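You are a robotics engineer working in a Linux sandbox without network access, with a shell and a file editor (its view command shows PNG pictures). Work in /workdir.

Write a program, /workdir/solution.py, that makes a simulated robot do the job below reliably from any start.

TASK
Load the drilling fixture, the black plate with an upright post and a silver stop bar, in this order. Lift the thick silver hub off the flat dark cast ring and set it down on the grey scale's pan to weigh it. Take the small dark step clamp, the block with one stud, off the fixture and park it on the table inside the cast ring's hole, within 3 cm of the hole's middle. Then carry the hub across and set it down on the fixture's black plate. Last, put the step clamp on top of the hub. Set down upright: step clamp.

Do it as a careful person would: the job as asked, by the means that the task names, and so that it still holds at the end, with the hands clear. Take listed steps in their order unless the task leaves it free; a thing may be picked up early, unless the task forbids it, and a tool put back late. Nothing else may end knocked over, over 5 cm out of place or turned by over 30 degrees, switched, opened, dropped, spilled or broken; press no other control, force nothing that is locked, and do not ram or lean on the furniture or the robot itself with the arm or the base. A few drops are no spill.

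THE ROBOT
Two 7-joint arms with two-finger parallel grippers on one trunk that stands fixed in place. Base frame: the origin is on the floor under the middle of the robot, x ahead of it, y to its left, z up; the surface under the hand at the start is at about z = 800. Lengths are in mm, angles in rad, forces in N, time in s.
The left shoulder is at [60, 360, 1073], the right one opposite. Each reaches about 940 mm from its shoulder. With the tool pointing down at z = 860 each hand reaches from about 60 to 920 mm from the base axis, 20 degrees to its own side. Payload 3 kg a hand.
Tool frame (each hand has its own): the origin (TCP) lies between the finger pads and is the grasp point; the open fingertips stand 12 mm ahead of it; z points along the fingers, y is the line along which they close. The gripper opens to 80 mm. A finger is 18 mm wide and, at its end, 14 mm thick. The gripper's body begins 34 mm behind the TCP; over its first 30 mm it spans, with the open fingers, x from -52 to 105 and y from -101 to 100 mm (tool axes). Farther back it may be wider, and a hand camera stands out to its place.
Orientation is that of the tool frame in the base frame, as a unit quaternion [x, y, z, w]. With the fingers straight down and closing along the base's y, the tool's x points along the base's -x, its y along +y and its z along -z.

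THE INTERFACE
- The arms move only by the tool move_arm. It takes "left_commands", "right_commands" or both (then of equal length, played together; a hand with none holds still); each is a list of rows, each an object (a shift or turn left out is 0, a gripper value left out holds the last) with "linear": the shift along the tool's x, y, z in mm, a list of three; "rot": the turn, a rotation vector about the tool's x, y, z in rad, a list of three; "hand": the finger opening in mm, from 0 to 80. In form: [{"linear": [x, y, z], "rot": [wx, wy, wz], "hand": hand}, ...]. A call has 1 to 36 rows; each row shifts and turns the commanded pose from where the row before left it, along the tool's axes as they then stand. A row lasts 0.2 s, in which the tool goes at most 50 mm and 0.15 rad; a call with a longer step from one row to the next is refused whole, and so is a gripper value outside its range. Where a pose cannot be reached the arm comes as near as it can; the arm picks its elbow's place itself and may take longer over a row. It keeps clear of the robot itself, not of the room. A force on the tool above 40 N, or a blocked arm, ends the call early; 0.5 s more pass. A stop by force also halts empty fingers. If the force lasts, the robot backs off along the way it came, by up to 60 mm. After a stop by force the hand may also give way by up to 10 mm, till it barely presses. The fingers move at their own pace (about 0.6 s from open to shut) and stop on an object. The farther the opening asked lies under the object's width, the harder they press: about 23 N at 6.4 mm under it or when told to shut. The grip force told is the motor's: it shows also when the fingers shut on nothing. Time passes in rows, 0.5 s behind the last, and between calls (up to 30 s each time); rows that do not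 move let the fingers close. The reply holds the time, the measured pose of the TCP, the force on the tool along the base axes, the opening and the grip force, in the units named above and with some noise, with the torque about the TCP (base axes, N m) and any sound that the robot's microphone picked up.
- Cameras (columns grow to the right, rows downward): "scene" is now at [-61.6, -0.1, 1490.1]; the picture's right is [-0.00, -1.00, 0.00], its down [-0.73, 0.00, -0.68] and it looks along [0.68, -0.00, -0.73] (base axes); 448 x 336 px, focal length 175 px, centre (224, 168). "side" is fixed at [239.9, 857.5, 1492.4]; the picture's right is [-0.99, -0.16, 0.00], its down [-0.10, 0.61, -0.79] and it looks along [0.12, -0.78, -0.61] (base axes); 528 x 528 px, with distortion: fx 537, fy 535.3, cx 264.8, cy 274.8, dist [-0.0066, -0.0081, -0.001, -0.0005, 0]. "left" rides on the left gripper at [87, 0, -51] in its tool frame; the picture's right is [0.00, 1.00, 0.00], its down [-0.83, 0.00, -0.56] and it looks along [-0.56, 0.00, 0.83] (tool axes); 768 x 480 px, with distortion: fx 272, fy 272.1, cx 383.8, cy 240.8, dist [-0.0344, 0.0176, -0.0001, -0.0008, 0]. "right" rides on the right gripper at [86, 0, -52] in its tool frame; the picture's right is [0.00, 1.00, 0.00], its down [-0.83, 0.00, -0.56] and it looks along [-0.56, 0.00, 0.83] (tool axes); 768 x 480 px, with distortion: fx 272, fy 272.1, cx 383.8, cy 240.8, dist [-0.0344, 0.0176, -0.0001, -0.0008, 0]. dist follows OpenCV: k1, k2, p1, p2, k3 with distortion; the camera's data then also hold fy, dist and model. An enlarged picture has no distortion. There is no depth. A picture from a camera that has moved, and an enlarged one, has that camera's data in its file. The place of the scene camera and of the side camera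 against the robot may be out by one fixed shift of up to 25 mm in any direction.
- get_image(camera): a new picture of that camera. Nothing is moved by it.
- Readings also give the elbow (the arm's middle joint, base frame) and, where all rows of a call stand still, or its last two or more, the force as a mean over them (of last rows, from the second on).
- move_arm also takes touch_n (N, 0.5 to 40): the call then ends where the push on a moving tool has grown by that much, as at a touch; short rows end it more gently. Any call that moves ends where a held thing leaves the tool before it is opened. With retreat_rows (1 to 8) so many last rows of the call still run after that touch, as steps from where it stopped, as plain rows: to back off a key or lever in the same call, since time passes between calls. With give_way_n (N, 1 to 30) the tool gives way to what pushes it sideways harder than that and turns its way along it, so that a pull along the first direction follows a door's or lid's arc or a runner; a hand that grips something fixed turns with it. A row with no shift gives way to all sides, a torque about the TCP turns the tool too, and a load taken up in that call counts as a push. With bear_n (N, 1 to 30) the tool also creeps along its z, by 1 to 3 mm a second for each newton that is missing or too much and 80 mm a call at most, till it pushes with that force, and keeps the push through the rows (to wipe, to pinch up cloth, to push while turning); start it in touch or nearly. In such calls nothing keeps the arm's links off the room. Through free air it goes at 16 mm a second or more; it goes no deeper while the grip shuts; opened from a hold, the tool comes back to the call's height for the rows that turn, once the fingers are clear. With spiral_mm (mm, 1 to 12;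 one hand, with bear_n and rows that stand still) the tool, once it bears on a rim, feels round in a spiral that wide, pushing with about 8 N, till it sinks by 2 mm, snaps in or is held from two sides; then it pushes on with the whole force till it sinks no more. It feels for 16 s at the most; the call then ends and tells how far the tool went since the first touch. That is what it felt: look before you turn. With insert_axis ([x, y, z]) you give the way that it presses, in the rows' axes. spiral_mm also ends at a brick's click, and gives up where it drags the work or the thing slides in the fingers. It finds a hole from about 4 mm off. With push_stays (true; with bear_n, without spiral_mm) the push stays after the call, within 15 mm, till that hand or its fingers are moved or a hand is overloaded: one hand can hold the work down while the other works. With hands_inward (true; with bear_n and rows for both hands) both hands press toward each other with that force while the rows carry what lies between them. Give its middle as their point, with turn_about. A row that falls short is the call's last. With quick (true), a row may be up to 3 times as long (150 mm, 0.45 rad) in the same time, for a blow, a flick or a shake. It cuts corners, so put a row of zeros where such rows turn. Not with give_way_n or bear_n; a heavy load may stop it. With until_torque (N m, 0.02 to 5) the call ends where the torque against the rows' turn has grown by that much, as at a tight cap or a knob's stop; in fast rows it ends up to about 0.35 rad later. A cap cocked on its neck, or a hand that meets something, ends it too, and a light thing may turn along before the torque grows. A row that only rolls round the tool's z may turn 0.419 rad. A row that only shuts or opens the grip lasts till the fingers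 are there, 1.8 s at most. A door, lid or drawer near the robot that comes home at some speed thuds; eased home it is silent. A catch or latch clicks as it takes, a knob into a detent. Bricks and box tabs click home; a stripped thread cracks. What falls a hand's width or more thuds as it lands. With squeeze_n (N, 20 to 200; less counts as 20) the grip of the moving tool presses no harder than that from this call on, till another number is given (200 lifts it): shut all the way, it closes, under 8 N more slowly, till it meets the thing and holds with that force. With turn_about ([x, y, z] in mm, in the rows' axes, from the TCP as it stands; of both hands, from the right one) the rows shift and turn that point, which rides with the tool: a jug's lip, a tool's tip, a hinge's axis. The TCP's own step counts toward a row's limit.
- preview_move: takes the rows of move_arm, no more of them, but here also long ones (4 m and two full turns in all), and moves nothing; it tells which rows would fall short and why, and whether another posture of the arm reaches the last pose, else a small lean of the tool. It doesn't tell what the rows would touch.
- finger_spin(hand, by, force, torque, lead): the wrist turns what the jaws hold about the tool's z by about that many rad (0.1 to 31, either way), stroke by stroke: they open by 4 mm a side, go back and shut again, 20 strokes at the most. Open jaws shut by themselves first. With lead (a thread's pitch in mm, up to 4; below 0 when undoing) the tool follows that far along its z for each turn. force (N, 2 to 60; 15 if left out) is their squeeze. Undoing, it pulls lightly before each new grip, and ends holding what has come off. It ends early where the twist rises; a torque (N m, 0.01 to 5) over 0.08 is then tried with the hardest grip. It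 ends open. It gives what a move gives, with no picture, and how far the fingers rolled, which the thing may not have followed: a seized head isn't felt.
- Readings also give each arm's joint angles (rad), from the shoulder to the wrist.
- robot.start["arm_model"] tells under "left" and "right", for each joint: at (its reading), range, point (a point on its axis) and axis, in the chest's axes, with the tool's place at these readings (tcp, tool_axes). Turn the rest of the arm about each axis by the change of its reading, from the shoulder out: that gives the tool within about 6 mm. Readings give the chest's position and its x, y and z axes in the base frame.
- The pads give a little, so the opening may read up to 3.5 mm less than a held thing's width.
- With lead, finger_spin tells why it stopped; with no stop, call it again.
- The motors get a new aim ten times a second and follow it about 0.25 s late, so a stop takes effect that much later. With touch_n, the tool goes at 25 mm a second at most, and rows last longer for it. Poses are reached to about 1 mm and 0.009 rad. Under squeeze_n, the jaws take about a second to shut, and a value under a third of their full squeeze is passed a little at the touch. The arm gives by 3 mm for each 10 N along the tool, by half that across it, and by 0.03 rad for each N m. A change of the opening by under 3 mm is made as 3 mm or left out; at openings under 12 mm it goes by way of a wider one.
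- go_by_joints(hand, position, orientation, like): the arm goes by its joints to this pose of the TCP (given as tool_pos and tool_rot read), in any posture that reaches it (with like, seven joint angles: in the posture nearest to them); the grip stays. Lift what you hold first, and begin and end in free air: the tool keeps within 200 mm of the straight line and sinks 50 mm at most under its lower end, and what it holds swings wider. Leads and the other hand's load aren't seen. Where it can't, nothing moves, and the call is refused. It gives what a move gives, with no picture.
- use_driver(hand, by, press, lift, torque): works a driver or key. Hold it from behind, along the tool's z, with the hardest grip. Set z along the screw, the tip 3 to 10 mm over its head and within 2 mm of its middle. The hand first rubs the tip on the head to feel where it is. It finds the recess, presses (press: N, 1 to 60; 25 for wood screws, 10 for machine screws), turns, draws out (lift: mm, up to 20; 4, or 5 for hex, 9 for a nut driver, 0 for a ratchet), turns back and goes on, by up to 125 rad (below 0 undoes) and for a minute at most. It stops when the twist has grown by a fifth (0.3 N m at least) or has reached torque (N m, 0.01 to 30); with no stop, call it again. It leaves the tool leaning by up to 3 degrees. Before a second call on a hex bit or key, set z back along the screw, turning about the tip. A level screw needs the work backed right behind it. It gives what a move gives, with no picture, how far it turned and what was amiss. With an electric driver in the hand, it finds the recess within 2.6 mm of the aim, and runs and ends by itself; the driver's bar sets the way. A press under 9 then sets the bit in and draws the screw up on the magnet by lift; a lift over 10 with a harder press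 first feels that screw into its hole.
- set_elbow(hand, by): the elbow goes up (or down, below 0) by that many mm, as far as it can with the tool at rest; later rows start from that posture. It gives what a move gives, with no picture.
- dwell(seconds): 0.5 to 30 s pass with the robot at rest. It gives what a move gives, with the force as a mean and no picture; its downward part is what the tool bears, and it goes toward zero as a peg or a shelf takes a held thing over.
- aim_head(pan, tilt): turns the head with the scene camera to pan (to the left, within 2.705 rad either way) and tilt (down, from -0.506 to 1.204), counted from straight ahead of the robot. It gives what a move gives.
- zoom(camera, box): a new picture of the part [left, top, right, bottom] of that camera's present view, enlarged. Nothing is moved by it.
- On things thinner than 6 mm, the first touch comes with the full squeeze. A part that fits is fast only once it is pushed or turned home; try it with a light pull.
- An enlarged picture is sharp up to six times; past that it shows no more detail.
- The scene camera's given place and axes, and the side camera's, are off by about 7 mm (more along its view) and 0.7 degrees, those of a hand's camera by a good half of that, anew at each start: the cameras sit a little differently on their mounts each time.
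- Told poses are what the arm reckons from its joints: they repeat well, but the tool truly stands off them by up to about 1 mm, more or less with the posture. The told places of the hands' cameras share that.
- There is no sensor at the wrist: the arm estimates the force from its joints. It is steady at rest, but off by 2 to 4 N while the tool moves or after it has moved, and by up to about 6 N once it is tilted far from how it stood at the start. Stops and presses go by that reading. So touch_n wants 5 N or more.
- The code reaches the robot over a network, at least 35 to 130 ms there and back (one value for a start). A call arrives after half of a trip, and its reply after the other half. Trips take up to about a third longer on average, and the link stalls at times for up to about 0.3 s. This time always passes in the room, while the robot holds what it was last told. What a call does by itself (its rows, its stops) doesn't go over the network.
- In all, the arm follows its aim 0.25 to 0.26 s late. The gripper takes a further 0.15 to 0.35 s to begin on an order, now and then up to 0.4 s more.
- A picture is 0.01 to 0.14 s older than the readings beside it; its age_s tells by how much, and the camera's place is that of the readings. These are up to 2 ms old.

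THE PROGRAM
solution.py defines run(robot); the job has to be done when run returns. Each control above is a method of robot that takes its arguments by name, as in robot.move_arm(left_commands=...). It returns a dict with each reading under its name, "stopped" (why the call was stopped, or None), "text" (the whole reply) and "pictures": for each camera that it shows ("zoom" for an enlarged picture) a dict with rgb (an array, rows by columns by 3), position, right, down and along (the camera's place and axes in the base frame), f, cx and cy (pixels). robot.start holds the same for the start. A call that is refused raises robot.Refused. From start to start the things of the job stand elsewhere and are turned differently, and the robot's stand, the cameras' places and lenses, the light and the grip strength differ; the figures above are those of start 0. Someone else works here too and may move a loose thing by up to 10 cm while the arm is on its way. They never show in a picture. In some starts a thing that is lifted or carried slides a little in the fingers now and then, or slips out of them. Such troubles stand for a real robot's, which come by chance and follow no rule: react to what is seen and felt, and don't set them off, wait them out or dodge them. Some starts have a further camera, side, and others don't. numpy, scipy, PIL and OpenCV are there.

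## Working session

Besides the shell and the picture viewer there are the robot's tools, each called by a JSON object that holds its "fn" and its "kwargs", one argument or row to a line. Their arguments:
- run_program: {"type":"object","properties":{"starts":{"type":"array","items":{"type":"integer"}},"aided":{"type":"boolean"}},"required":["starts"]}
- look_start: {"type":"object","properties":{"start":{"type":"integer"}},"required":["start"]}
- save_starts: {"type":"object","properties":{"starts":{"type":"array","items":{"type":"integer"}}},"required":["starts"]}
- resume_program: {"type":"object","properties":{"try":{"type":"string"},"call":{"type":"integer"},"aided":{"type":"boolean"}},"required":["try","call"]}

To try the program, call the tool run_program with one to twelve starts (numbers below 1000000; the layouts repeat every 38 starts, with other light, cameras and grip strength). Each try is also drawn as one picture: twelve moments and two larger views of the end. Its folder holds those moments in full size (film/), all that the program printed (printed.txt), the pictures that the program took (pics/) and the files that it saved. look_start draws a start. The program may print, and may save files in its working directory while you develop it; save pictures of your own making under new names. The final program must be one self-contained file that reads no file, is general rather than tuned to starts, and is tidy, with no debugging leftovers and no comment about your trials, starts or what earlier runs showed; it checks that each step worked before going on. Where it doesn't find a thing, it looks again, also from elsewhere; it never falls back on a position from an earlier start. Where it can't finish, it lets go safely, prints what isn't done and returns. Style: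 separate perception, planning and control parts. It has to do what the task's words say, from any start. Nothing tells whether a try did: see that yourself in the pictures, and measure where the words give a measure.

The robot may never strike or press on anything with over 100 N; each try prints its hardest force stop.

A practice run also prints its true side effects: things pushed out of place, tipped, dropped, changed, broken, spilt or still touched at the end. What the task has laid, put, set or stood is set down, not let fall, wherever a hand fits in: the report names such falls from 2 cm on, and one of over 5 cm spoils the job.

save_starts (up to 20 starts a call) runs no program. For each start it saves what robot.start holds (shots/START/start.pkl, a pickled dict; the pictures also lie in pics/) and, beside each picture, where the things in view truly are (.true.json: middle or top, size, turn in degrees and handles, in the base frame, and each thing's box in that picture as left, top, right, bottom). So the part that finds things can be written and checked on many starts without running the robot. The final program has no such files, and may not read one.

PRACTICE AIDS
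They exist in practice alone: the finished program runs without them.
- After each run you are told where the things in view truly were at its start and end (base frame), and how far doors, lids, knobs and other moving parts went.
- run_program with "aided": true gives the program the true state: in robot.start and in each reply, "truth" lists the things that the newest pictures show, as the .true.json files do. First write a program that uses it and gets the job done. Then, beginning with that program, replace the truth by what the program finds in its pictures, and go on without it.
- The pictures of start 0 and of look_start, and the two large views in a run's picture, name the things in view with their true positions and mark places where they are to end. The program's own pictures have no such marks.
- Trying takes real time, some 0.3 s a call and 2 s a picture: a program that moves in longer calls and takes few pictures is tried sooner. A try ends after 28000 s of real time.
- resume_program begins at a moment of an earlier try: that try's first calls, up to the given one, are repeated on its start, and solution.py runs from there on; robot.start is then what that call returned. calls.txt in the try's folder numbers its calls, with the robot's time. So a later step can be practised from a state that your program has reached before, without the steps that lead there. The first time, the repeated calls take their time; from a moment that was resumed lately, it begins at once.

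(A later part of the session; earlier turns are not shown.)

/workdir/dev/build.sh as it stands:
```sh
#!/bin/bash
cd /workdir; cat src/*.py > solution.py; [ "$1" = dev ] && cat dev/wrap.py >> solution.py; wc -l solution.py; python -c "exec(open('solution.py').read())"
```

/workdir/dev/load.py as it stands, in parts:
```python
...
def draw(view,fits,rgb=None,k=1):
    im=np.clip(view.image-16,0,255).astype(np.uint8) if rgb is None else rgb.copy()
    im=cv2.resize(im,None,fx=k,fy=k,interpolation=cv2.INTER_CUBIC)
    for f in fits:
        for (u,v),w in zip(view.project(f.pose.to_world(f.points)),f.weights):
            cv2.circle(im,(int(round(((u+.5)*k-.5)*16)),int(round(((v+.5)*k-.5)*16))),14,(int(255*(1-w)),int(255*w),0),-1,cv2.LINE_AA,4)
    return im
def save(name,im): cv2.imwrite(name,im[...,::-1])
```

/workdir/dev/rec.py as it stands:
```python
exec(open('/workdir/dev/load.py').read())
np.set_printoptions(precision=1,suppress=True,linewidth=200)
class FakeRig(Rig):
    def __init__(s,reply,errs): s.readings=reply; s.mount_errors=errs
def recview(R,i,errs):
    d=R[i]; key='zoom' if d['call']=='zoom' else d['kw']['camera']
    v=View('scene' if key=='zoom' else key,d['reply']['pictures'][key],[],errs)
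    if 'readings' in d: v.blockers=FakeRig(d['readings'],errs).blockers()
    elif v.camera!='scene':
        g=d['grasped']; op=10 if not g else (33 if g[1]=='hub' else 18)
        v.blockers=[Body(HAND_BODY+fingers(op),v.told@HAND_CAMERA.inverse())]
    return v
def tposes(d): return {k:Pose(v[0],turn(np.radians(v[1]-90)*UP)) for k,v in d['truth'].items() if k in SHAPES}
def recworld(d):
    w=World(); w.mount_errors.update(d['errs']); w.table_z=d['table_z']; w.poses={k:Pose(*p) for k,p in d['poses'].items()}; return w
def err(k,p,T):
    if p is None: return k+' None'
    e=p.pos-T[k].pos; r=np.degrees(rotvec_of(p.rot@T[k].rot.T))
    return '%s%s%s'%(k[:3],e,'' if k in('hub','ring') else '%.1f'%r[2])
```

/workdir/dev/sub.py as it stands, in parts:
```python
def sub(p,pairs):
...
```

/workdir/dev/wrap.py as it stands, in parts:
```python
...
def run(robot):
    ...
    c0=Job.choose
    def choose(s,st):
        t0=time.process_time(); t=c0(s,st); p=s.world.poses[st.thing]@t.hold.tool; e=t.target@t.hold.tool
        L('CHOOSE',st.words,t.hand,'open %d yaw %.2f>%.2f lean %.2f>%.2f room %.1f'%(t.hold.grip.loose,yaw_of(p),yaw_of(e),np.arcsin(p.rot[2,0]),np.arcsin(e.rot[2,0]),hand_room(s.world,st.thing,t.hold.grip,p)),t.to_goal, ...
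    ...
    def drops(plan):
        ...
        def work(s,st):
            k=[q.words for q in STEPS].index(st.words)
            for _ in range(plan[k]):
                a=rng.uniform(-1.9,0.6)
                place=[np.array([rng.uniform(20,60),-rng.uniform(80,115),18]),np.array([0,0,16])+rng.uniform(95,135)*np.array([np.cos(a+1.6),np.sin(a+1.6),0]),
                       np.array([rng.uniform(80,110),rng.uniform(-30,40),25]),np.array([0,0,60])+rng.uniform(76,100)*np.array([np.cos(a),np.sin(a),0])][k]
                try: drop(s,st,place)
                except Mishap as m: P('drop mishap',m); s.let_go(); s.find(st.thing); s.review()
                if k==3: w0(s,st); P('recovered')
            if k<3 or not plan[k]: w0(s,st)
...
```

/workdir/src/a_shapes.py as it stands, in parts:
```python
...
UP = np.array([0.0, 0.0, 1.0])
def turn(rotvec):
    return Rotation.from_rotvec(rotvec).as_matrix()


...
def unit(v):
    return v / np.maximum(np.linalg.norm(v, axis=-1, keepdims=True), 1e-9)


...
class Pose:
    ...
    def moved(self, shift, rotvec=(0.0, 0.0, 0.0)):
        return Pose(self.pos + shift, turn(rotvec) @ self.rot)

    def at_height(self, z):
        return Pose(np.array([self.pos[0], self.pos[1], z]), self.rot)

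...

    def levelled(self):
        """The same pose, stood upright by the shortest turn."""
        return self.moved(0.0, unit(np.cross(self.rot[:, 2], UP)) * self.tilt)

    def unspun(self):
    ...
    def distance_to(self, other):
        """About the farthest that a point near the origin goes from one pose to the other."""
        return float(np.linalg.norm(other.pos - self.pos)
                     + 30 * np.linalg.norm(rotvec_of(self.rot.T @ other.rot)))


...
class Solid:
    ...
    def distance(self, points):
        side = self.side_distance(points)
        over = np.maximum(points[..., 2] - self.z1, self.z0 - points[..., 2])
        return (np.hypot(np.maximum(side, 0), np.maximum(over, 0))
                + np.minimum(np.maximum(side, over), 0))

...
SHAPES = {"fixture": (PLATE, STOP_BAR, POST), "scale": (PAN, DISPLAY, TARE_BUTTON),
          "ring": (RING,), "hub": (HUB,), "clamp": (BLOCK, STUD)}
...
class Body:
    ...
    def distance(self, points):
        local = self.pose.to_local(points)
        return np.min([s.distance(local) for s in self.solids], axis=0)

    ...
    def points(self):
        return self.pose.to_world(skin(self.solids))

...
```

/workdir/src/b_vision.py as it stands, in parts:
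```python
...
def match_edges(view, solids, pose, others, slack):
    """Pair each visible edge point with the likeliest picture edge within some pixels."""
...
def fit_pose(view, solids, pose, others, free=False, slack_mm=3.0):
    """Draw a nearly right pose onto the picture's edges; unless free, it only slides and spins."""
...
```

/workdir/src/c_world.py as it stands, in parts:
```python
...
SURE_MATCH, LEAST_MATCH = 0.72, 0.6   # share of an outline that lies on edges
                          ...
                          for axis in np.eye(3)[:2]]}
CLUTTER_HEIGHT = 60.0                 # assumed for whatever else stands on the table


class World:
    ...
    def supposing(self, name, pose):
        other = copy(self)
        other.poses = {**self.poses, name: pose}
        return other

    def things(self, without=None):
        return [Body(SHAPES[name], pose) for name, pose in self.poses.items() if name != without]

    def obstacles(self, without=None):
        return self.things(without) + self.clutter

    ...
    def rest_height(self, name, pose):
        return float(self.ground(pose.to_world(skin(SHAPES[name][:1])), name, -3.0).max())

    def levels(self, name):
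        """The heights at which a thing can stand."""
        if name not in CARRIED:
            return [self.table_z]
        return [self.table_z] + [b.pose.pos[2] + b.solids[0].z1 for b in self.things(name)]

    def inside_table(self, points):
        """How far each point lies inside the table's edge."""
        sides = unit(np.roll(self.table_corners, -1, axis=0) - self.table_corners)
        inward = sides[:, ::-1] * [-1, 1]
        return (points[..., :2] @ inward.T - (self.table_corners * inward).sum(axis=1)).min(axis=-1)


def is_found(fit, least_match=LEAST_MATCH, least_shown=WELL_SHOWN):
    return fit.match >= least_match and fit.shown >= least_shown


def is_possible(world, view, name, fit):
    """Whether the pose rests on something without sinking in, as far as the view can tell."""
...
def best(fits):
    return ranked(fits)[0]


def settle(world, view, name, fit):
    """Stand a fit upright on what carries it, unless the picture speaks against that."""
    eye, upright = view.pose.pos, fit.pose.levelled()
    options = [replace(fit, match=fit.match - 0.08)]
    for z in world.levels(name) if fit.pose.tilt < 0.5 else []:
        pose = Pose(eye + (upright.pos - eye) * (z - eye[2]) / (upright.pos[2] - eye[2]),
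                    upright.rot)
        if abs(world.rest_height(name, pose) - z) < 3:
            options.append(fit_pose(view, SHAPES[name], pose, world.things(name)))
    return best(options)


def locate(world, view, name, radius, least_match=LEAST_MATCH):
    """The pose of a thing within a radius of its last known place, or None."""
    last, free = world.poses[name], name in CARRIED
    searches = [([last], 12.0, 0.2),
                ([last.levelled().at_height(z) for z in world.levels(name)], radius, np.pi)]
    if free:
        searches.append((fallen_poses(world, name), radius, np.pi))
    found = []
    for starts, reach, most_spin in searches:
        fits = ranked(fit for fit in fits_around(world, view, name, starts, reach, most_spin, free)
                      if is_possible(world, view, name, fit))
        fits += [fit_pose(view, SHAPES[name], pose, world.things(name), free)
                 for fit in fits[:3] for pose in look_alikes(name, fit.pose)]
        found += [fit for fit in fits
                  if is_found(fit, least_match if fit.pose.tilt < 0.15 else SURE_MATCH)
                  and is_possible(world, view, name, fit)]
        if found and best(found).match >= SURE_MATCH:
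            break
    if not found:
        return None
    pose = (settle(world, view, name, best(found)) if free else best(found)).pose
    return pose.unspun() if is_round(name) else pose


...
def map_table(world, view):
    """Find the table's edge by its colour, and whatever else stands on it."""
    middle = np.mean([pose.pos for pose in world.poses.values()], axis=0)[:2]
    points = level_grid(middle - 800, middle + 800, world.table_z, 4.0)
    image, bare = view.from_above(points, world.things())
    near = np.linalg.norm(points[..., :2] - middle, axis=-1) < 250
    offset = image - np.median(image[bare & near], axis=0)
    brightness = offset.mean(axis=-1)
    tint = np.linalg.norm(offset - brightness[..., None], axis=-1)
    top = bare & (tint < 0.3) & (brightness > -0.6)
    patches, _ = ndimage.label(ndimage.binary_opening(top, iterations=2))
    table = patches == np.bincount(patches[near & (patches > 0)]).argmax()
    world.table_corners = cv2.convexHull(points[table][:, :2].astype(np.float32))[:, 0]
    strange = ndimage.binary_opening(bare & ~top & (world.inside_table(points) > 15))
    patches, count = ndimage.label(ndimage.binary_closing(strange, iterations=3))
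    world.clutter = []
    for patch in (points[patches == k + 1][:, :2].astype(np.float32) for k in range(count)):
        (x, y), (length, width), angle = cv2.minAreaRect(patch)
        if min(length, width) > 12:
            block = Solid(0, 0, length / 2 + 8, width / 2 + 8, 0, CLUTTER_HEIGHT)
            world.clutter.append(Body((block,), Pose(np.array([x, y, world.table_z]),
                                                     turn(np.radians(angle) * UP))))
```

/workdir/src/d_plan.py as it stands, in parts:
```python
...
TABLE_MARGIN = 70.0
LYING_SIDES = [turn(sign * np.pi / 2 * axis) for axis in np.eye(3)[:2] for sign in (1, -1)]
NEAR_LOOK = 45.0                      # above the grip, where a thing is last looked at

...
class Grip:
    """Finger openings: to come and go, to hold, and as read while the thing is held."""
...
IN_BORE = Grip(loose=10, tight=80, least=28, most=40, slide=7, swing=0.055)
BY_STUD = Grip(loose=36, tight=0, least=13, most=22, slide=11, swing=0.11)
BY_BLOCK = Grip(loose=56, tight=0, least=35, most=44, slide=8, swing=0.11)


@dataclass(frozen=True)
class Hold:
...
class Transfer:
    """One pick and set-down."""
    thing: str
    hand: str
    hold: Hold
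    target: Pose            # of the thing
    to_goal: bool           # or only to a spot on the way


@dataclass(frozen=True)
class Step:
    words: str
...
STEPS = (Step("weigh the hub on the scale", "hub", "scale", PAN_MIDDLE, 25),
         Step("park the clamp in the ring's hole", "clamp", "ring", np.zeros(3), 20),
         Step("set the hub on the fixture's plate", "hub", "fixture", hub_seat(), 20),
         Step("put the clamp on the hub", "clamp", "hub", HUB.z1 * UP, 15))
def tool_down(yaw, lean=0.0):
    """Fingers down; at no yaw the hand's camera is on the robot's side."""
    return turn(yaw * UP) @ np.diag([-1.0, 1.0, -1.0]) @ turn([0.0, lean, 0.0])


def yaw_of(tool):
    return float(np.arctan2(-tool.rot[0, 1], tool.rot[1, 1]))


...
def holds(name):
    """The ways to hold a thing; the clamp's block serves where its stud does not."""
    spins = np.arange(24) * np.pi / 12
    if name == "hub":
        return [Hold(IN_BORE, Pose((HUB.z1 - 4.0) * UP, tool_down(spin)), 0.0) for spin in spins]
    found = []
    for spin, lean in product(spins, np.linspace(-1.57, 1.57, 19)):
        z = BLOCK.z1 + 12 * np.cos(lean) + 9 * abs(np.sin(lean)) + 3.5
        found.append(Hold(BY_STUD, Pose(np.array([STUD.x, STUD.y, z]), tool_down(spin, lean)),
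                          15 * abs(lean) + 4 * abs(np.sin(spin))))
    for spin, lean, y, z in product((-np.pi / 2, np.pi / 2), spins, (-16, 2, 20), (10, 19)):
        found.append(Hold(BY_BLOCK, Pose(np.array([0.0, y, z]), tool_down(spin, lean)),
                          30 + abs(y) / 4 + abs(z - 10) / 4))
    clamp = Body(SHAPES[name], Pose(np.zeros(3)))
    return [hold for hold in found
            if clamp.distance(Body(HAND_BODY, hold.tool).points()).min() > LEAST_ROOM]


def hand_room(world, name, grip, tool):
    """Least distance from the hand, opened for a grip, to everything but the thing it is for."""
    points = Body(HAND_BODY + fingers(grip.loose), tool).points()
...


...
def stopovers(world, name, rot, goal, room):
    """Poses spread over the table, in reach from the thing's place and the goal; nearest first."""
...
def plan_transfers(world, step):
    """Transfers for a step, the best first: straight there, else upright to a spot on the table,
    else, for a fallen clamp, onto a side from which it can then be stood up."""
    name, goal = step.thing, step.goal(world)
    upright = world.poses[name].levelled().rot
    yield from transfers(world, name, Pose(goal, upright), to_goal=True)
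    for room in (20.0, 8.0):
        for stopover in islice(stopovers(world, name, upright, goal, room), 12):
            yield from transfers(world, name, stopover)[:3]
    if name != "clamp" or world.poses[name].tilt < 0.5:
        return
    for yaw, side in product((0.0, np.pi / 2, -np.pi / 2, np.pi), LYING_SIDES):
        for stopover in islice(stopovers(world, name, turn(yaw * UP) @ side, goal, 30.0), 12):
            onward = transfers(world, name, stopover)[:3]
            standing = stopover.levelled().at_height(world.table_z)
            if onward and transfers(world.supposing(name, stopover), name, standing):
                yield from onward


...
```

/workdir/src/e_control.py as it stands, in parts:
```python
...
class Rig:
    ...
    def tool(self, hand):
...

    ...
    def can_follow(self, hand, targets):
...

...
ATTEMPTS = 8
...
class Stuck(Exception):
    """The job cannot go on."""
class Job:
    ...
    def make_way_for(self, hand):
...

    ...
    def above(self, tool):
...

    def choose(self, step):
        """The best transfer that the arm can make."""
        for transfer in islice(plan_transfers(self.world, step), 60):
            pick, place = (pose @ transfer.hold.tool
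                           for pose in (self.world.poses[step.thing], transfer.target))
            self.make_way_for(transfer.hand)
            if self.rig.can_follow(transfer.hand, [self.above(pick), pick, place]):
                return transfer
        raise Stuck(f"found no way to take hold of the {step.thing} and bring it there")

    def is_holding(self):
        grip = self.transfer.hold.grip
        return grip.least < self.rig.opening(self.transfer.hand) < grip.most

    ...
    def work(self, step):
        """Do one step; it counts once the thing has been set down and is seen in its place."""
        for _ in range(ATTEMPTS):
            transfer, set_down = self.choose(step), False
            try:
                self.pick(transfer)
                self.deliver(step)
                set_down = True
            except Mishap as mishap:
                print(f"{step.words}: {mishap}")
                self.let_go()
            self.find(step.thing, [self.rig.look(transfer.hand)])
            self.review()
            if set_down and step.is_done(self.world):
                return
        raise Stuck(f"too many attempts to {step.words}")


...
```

```bash
cd /workdir; cat dev/load.py; cat > dev/t12.py <<'EOF'
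exec(open('/workdir/dev/rec.py').read())
ims=[]
for run,i in [(a.split(':')[0],int(a.split(':')[1])) for a in sys.argv[2:]]:
    R=pickle.load(open('runs/%s/rec.pkl'%run,'rb'))
    w=recworld(R[i]); v=recview(R,i,w.mount_errors)
    f=match_edges(v,SHAPES['clamp'],w.poses['clamp'],w.things('clamp'),1.2) if 'clamp' in w.poses else None
    if f: print(run,i,round(f.match,2),round(f.shown,2))
    ims.append(cv2.resize(draw(v,[f] if f else []),(768,480)))
ims+=[ims[0]*0]*(len(ims)%2)
save(sys.argv[1],np.vstack([np.hstack(ims[k:k+2]) for k in range(0,len(ims),2)]))
EOF
python dev/t12.py m1.png 016_start44:54 016_start44:60 016_start44:65 016_start44:68 016_start47:53 016_start47:55
```

```text
import pickle,glob,sys,time
exec(''.join(open(f).read() for f in sorted(glob.glob('/workdir/src/*.py'))))
NAMES={'fixture':'drilling fixture','scale':'parts scale','ring':'cast ring blank','hub':'aluminium hub','clamp':'step clamp'}
HH={'fixture':70,'scale':9,'ring':8,'hub':30,'clamp':25}
def true_poses(d):
    out={}
    for k,n in NAMES.items():
        if n in d['truth']:
            c,y,t=d['truth'][n]; out[k]=Pose(np.array(c,float)-HH[k]*UP,turn(np.radians(y-90)*UP))
    return out
def mkview(d,errs):
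    bl=[Body(HAND_BODY+fingers(d['width'][h]),Pose(*d['tool'][h])) for h in ('left','right')]
    return View(d['cam'],d['pic'],bl,errs)
def zero(): return {c:np.zeros(6) for c in('left','right','scene')}
def draw(view,fits,rgb=None,k=1):
    im=np.clip(view.image-16,0,255).astype(np.uint8) if rgb is None else rgb.copy()
    im=cv2.resize(im,None,fx=k,fy=k,interpolation=cv2.INTER_CUBIC)
    for f in fits:
        for (u,v),w in zip(view.project(f.pose.to_world(f.points)),f.weights):
            cv2.circle(im,(int(round(((u+.5)*k-.5)*16)),int(round(((v+.5)*k-.5)*16))),14,(int(255*(1-w)),int(255*w),0),-1,cv2.LINE_AA,4)
    return im
def save(name,im): cv2.imwrite(name,im[...,::-1])
016_start44 54 0.75 1.0
016_start44 60 0.5 0.47
016_start44 65 0.65 0.91
016_start44 68 0.68 0.9
016_start47 53 0.68 1.0
016_start47 55 0.62 1.0
```

View /workdir/m1.png

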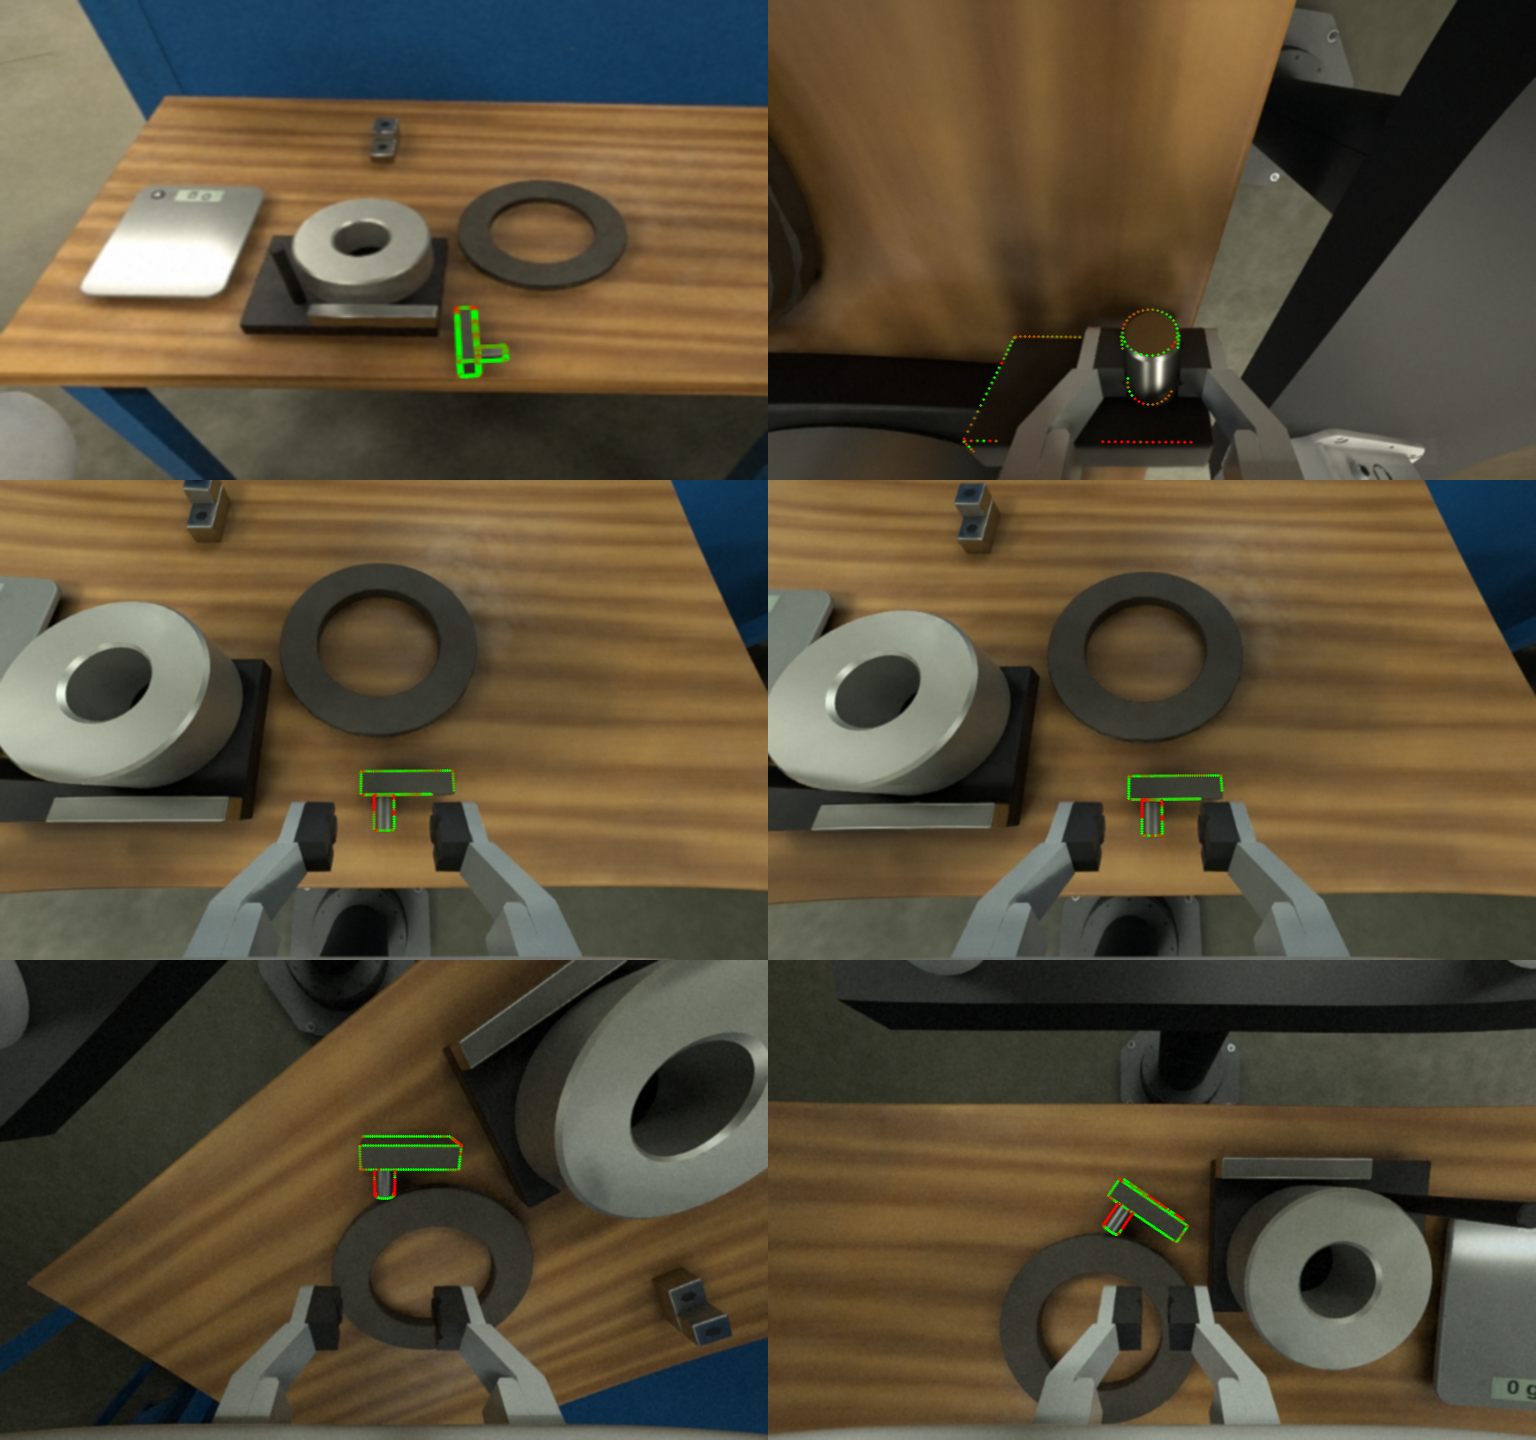

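```bash
cd /workdir; cp -r src dev/src_v3; cat > /tmp/p1.py <<'EOF'
exec(open('/workdir/dev/sub.py').read())
sub('src/a_shapes.py',[
('''    def levelled(self):
        """The same pose, stood upright by the shortest turn."""
        return self.moved(0.0, unit(np.cross(self.rot[:, 2], UP)) * self.tilt)
''','''    def levelled(self, side=UP):
        """The same pose, with its top or another side brought up by the shortest turn."""
        way = self.rot @ side
        return self.moved(0.0, unit(np.cross(way, UP)) * np.arccos(np.clip(way[2], -1.0, 1.0)))
''')])
sub('src/c_world.py',[
('''CLUTTER_HEIGHT = 60.0                 # assumed for whatever else stands on the table
''','''FLANKS = np.vstack([np.eye(3)[:2], -np.eye(3)[:2]])
CLUTTER_HEIGHT = 60.0                 # assumed for whatever else stands on the table
CLUTTER_SIZES = (12.0, 300.0)         # smaller patches are grain, larger ones are the room
'''),
(('def settle(','def locate('),'''def settle(world, view, name, fit):
    """Lay a fit flat on what carries it, unless the picture speaks against that."""
    eye = view.pose.pos
    flat = fit.pose.levelled(max([UP, *FLANKS], key=lambda side: fit.pose.rot[2] @ side))
    rise = flat.pos[2] - Body(SHAPES[name], flat).bottom
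    options = [replace(fit, match=fit.match - 0.08)]
    for z in world.levels(name) if flat.distance_to(fit.pose) < 15 else []:
        pose = Pose(eye + (flat.pos - eye) * (z + rise - eye[2]) / (flat.pos[2] - eye[2]), flat.rot)
        if abs(world.rest_height(name, pose) - z) < 3:
            options.append(fit_pose(view, SHAPES[name], pose, world.things(name)))
    return best(options)


'''),
('''        found += [fit for fit in fits
                  if is_found(fit, least_match if fit.pose.tilt < 0.15 else SURE_MATCH)
                  and is_possible(world, view, name, fit)]
''','''        for fit in fits:
            likely = fit.pose.tilt < 0.15 or fit.pose.distance_to(last) < 12
            if (is_found(fit, least_match if likely else SURE_MATCH)
                    and is_possible(world, view, name, fit)):
                found.append(fit)
'''),
("        if min(length, width) > 12:\n","        if CLUTTER_SIZES[0] < min(length, width) and max(length, width) < CLUTTER_SIZES[1]:\n"),
])
sub('src/d_plan.py',[
('LYING_SIDES = [turn(sign * np.pi / 2 * axis) for axis in np.eye(3)[:2] for sign in (1, -1)]\n',''),
('''BY_STUD = Grip(loose=36, tight=0, least=13, most=22, slide=11, swing=0.11)
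BY_BLOCK = Grip(loose=56, tight=0, least=35, most=44, slide=8, swing=0.11)
''','''BY_STUD = Grip(loose=36, tight=0, least=13, most=22, slide=11, swing=0.11)
BY_FLANKS = Grip(loose=56, tight=0, least=35, most=44, slide=8, swing=0.11)
BY_FACES = Grip(loose=36, tight=0, least=15, most=24, slide=8, swing=0.11)
'''),
('''    for spin, lean, y, z in product((-np.pi / 2, np.pi / 2), spins, (-16, 2, 20), (10, 19)):
        found.append(Hold(BY_BLOCK, Pose(np.array([0.0, y, z]), tool_down(spin, lean)),
                          30 + abs(y) / 4 + abs(z - 10) / 4))
''','''    for spin, lean in product((-np.pi / 2, np.pi / 2), spins):
        rot = tool_down(spin, lean)
        found += [Hold(BY_FLANKS, Pose(np.array([0.0, y, z]), rot), 28 + (abs(y) + z) / 4)
                  for y, z in product((-16, 2, 20), (10, 19))]
        found += [Hold(BY_FACES, Pose(np.array([x, -6.0, 10.0]), turn([0, np.pi / 2, 0]) @ rot), 30)
                  for x in (-12, 12)]
'''),
('''    for yaw, side in product((0.0, np.pi / 2, -np.pi / 2, np.pi), LYING_SIDES):
        for stopover in islice(stopovers(world, name, turn(yaw * UP) @ side, goal, 30.0), 12):
''','''    for yaw, flank in product((0.0, np.pi / 2, -np.pi / 2, np.pi), FLANKS):
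        lying = turn(yaw * UP) @ turn(np.pi / 2 * flank)
        for stopover in islice(stopovers(world, name, lying, goal, 30.0), 12):
'''),
('''    to_goal: bool           # or only to a spot on the way
''','''    to_goal: bool           # or only to a spot on the way

    def resembles(self, other):
        return self.hand == other.hand and self.hold.tool.distance_to(other.hold.tool) < 15
'''),
])
sub('src/e_control.py',[
(('    def choose(','    def is_holding'),'''    def choose(self, step, futile):
        """The best transfer that the arm can make; any like a futile one comes last."""
        fresh = (transfer for transfer in plan_transfers(self.world, step)
                 if not any(map(transfer.resembles, futile)))
        for transfer in chain(islice(fresh, 60), futile):
            pick, place = (pose @ transfer.hold.tool
                           for pose in (self.world.poses[step.thing], transfer.target))
            self.make_way_for(transfer.hand)
            if self.rig.can_follow(transfer.hand, [self.above(pick), pick, place]):
                return transfer
        raise Stuck(f"found no way to take hold of the {step.thing} and bring it there")

'''),
('''        for _ in range(ATTEMPTS):
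            transfer, set_down = self.choose(step), False
''','''        futile = []
        for _ in range(ATTEMPTS):
            before, set_down = self.world.poses[step.thing], False
            transfer = self.choose(step, futile)
'''),
('''                return
        raise Stuck(f"too many''','''                return
            unmoved = before.distance_to(self.world.poses[step.thing]) < 8
            futile = futile + [transfer] if unmoved else []
        raise Stuck(f"too many'''),
])
sub('dev/wrap.py',[('def choose(s,st):','def choose(s,st,fu=()):'),('c0(s,st)','c0(s,st,fu)')])
EOF
python /tmp/p1.py; dev/build.sh dev
for s in 45 46; do echo "=== $s"; grep -v -E "get_image|is_there" runs/016_start$s/log.txt | tail -22 | cut -c1-170; done
```

```text
1596 solution.py
=== 45
 183.0   move right 8 [546.7, -313.4, 879.7] F [0.2, -1.0, -7.6] w 17.7 35.8  
 183.0       >> clamp (array([ 547., -333.,  844.]), 90.0, 0)
 183.0     pic 37
 183.0     locate_held clamp err[ 0.2 -0.1  0.8] yaw0.6 tilt1.9/0 m0.82 s0.79 change[-0.2  0.5 -0.2] 0.1s
 185.4   move right 8 [506.0, -264.5, 932.7] F [0.2, 0.9, -5.4] w 17.7 36.0  
 185.4       >> clamp (array([ 506., -284.,  897.]), 90.0, 0)
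 185.4     pic 38
 185.4     locate_held clamp err[ 0.9 -0.4  0.7] yaw-0.0 tilt1.7/0 m0.83 s0.78 change[ 0.3 -0.2 -0.1] 0.1s
 186.8   move right 1 [506.8, -264.0, 940.3] F [-0.8, 0.3, 0.3] w 59.8 0.0  
 186.8       >> clamp (array([ 443., -319.,  795.]), -180.0, 90)
 187.6   move right 1 [506.6, -264.0, 940.1] F [-0.9, 0.2, 0.4] w 59.8 0.1  
 188.6   move right 1 [506.6, -264.1, 940.1] F [-0.7, 0.1, 0.3] w 35.6 0.1  
 189.7   move right 3 [506.2, -264.3, 982.6] F [0.9, 0.6, 0.3] w 35.6 0.1  
 189.7     pic 39
 189.7     locate right clamp err[ 0.2 25.3 23.9] yaw-102.5 tilt90.3/90 m0.86 s1.00 21.3s
 213.2   move right 8 [380.4, -498.8, 1180.5] F [0.7, 1.5, -0.4] w 35.6 0.1  
 213.2   zoom {'camera': 'scene', 'box': [154, 77, 380, 246]}
 213.2     pic 40
 213.2     map_table [(array([347.1,  -7.9]), 26, 61)] 0.2s
 213.2 PRINT dropped clamp (array([ 443., -319.,  795.]), -180.0, 90) -> err[ 0.2 25.3 23.9] yaw-102.5 tilt90.3/90
 213.2 PRINT giving up: found no way to take hold of the clamp and bring it there
 213.2 PRINT not done: put the clamp on the hub
=== 46
 245.7   move right 9 [637.8, -8.4, 892.6] F [1.8, 1.9, -6.9] w 17.8 40.3  
 245.7       >> clamp (array([636., -28., 857.]), 85.0, 0)
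 245.7     pic 49
 245.7     locate_held clamp err[ 0.6  0.2 -0.6] yaw0.6 tilt1.8/0 m0.87 s0.78 change[-0.2 -0.2 -0.1] 0.1s
 248.4   move right 9 [591.8, 36.0, 933.0] F [0.3, -0.6, -5.3] w 17.8 40.1  
 248.4       >> clamp (array([590.,  16., 897.]), 85.0, 0)
 248.4     pic 50
 248.4     locate_held clamp err[ 0.9  0.8 -0.6] yaw0.7 tilt1.9/0 m0.83 s0.78 change[0.3 0.3 0.5] 0.1s
 250.2   move right 1 [592.3, 35.6, 934.6] F [-0.9, 1.7, 1.7] w 60.2 0.0  
 250.2       >> clamp (array([654.,  -6., 795.]), 144.0, 90)
 250.9   move right 1 [592.3, 35.6, 934.5] F [-0.9, 1.7, 1.7] w 60.2 0.0  
 252.2   move right 1 [592.3, 35.6, 934.5] F [-0.8, 1.7, 1.7] w 36.1 0.1  
 253.4   move right 3 [592.3, 34.9, 982.8] F [0.3, -0.4, -1.0] w 36.1 0.1  
 253.4     pic 51
 253.4     locate right clamp err[-13.2 -20.8  23.1] yaw-149.0 tilt91.6/90 m0.80 s0.69 23.8s
 281.6   move right 15 [379.0, -498.7, 1181.1] F [-1.1, 3.1, 0.8] w 36.1 0.0  
 281.6   zoom {'camera': 'scene', 'box': [132, 80, 320, 221]}
 281.6     pic 52
 281.6     map_table [(array([352.8,   0.4]), 24, 60)] 0.3s
 281.6 PRINT dropped clamp (array([654.,  -6., 795.]), 144.0, 90) -> err[-13.2 -20.8  23.1] yaw-149.0 tilt91.6/90
 281.6 PRINT giving up: found no way to take hold of the clamp and bring it there
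 281.6 PRINT not done: put the clamp on the hub
```

```bash
cd /workdir; cat > dev/t13.py <<'EOF'
exec(open('/workdir/dev/rec.py').read())
def chain_from(w,verbose=True):
    out=[]
    for n in range(5):
        t0=time.time(); t=next(plan_transfers(w,STEPS[3]),None)
        if t is None: out.append('NONE %.0fs'%(time.time()-t0)); break
        p=w.poses['clamp']@t.hold.tool; e=t.target@t.hold.tool
        g={BY_STUD:'stud',BY_FLANKS:'flanks',BY_FACES:'faces'}[t.hold.grip]
        out.append('%s/%s yaw %.1f>%.1f lean %.1f>%.1f room %.0f tilt%.0f%s %.0fs'%(t.hand[0],g,yaw_of(p),yaw_of(e),np.arcsin(p.rot[2,0]),np.arcsin(e.rot[2,0]),hand_room(w,'clamp',t.hold.grip,p),np.degrees(t.target.tilt),' GOAL' if t.to_goal else '',time.time()-t0))
        w=w.supposing('clamp',t.target)
        if t.to_goal: break
    return ' | '.join(out)
rng=np.random.default_rng(int(sys.argv[1]))
for run,i in eval(sys.argv[2]):
    R=pickle.load(open('runs/016_start%d/rec.pkl'%run,'rb')); w=recworld(R[i]); v=recview(R,i,w.mount_errors); map_table(w,v)
    print(run,len(holds('clamp')),[(b.pose.pos[:2],round(b.solids[0].half_x),round(b.solids[0].half_y)) for b in w.clutter])
    c=w.poses['clamp']; c=c.levelled(max([UP,*FLANKS],key=lambda s:c.rot[2]@s)); c=c.moved((w.table_z-Body(SHAPES['clamp'],c).bottom)*UP)
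    print('  real',chain_from(w.supposing('clamp',c)),flush=True)
    n=0
    while n<int(sys.argv[3]):
        a=rng.uniform(-2.6,0.9); r=rng.uniform(110,170)
        p=Pose(w.poses['hub'].pos+r*np.array([np.cos(a),np.sin(a),0]),turn(rng.uniform(-np.pi,np.pi)*UP)@turn([0,rng.choice([-1,1])*np.pi/2,0])).at_height(w.table_z+20)
        if min(b.distance(Body(SHAPES['clamp'],p).points()).min() for b in w.obstacles('clamp'))<1 or w.inside_table(p.pos)<30: continue
        n+=1; print('  ',p.pos[:2]-w.poses['fixture'].pos[:2],p.rot[:2,2],chain_from(w.supposing('clamp',p)),flush=True)
EOF
(timeout 550 python dev/t13.py 1 "((45,40),(44,54))" 6 > /tmp/o1 2>&1 &); timeout 550 python dev/t13.py 2 "((46,52),(47,52))" 6 > /tmp/o2 2>&1; sleep 5; cat /tmp/o1 /tmp/o2
```

```text
45 557 [(array([ 787.8, -184.6]), 26, 61)]
  real r/stud yaw 1.6>1.6 lean -0.5>1.0 room 4 tilt0 1s | r/stud yaw -0.3>-0.3 lean -0.0>0.0 room 20 tilt0 GOAL 1s
   [167.4 -28.1] [ 0.2 -1. ] r/faces yaw 0.2>3.1 lean 0.5>0.5 room 17 tilt90 6s | r/stud yaw 1.6>1.6 lean 0.9>-0.7 room 5 tilt0 GOAL 0s
   [ -50.5 -169.3] [-1.  -0.1] r/stud yaw -3.0>-3.0 lean 0.9>-0.7 room 5 tilt0 GOAL 0s
   [168.3 -82.7] [-0.8 -0.7] r/faces yaw 2.3>1.6 lean 0.3>0.3 room 7 tilt90 6s | r/stud yaw 3.1>3.1 lean 0.9>-0.7 room 5 tilt0 GOAL 0s
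   [117.3  45.3] [1.  0.2] r/stud yaw 0.2>0.2 lean 0.9>-0.7 room 5 tilt0 1s | r/stud yaw -0.1>-0.1 lean -0.0>-0.0 room 20 tilt0 GOAL 1s
   [170.8  20.9] [-0.2  1. ] r/faces yaw -2.9>-3.1 lean -0.5>1.0 room 17 tilt90 5s | r/stud yaw 1.6>1.6 lean 0.9>-0.7 room 5 tilt0 GOAL 0s
   [144.   6.] [0.9 0.5] r/stud yaw 0.5>1.6 lean 0.5>0.5 room 5 tilt90 10s | r/stud yaw 1.6>1.6 lean 0.9>-0.7 room 5 tilt0 GOAL 0s
44 557 [(array([582.3, 583.5]), 155, 56), (array([782.6, 174.5]), 60, 25), (array([909.3, 743.9]), 99, 55), (array([874. , 692.6]), 23, 38)]
  real l/stud yaw -1.5>-1.5 lean 0.9>-0.7 room 5 tilt0 GOAL 0s
   [174.3  42.7] [ 0.7 -0.7] l/stud yaw -0.8>-1.6 lean 0.3>0.3 room 5 tilt90 19s | l/stud yaw -1.6>-1.6 lean 0.9>-0.7 room 5 tilt0 GOAL 0s
   [184.6 -32.1] [-0.2  1. ] l/faces yaw 0.2>3.1 lean 0.3>0.3 room 16 tilt90 12s | l/stud yaw -1.6>-1.6 lean 0.9>-0.7 room 5 tilt0 GOAL 0s
   [173.  -75.3] [ 1.  -0.2] l/stud yaw -0.2>3.1 lean 0.3>0.3 room 5 tilt90 9s | l/stud yaw 3.1>3.1 lean 0.9>-0.7 room 5 tilt0 GOAL 0s
   [155.2  73.1] [ 0.8 -0.7] l/stud yaw -0.7>-0.7 lean 0.7>-0.9 room 4 tilt0 GOAL 0s
   [159.1  43.2] [ 0.4 -0.9] l/faces yaw -2.8>3.1 lean 0.0>0.0 room 20 tilt90 16s | l/stud yaw -1.6>-1.6 lean 0.9>-0.7 room 5 tilt0 GOAL 0s
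   [181.5  -1.7] [-0.1  1. ] l/faces yaw 0.1>-0.0 lean 0.3>0.3 room 18 tilt90 7s | l/stud yaw -1.6>-1.6 lean -0.5>1.0 room 5 tilt0 GOAL 0s
46 557 [(array([843.5,  12.8]), 24, 60)]
  real l/stud yaw 0.9>0.9 lean 0.7>-0.9 room 4 tilt0 GOAL 0s
   [160.2 -92.7] [0.4 0.9] r/faces yaw -0.4>1.6 lean 0.3>0.3 room 14 tilt90 6s | l/stud yaw 3.1>3.1 lean 0.9>-0.7 room 5 tilt0 GOAL 0s
   [136.6  62.9] [-0.3 -0.9] NONE 15s
   [182.3 -54.3] [0.6 0.8] r/faces yaw 2.5>-3.1 lean -0.5>1.0 room 6 tilt90 5s | l/flanks yaw -1.6>-1.6 lean -0.8>0.8 room 11 tilt0 GOAL 0s
   [158.8  22.6] [0.4 0.9] l/faces yaw -0.4>-0.0 lean 0.3>0.3 room 18 tilt90 7s | l/stud yaw -1.6>-1.6 lean -0.5>1.0 room 5 tilt0 GOAL 0s
   [ -93.3 -114.3] [-1.   0.3] r/stud yaw 2.9>2.9 lean 0.9>-0.7 room 5 tilt0 GOAL 0s
   [152.3 -78.8] [-1.   0.2] NONE 17s
47 557 [(array([779.6,  71.4]), 24, 68)]
  real r/stud yaw -0.6>3.1 lean 0.2>0.2 room 3 tilt90 7s | l/stud yaw 3.1>3.1 lean 0.9>-0.7 room 5 tilt0 GOAL 0s
   [-82.6 -89.5] [-1.  -0.1] l/stud yaw -3.1>-3.1 lean 0.9>-0.7 room 5 tilt0 GOAL 0s
   [138.1 -74.5] [ 0.8 -0.5] NONE 18s
   [160.9  21.2] [ 0.3 -1. ] l/faces yaw 0.3>-0.0 lean 0.3>0.3 room 15 tilt90 10s | l/stud yaw -1.6>-1.6 lean 0.9>-0.7 room 5 tilt0 GOAL 0s
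   [124.7  87.2] [ 1.  -0.2] l/stud yaw -0.2>-1.6 lean 0.7>0.7 room 4 tilt90 9s | l/stud yaw -1.6>-1.6 lean 0.9>-0.7 room 5 tilt0 GOAL 0s
   [-101.2 -123.2] [-0.9 -0.4] l/stud yaw -2.8>-2.8 lean 0.9>-0.7 room 5 tilt0 GOAL 0s
   [136.9  11.7] [ 1.  -0.2] l/stud yaw -0.2>3.1 lean 0.7>0.7 room 4 tilt90 5s | l/stud yaw 3.1>3.1 lean 0.9>-0.7 room 5 tilt0 GOAL 0s
```

```bash
cd /workdir; sed -i 's/rng.uniform(76,100)/rng.uniform(84,104)/' dev/wrap.py; dev/build.sh dev; sed -i 's/    #HOOK/    drops([0,0,0,1])/' solution.py
```

```text
1596 solution.py
```

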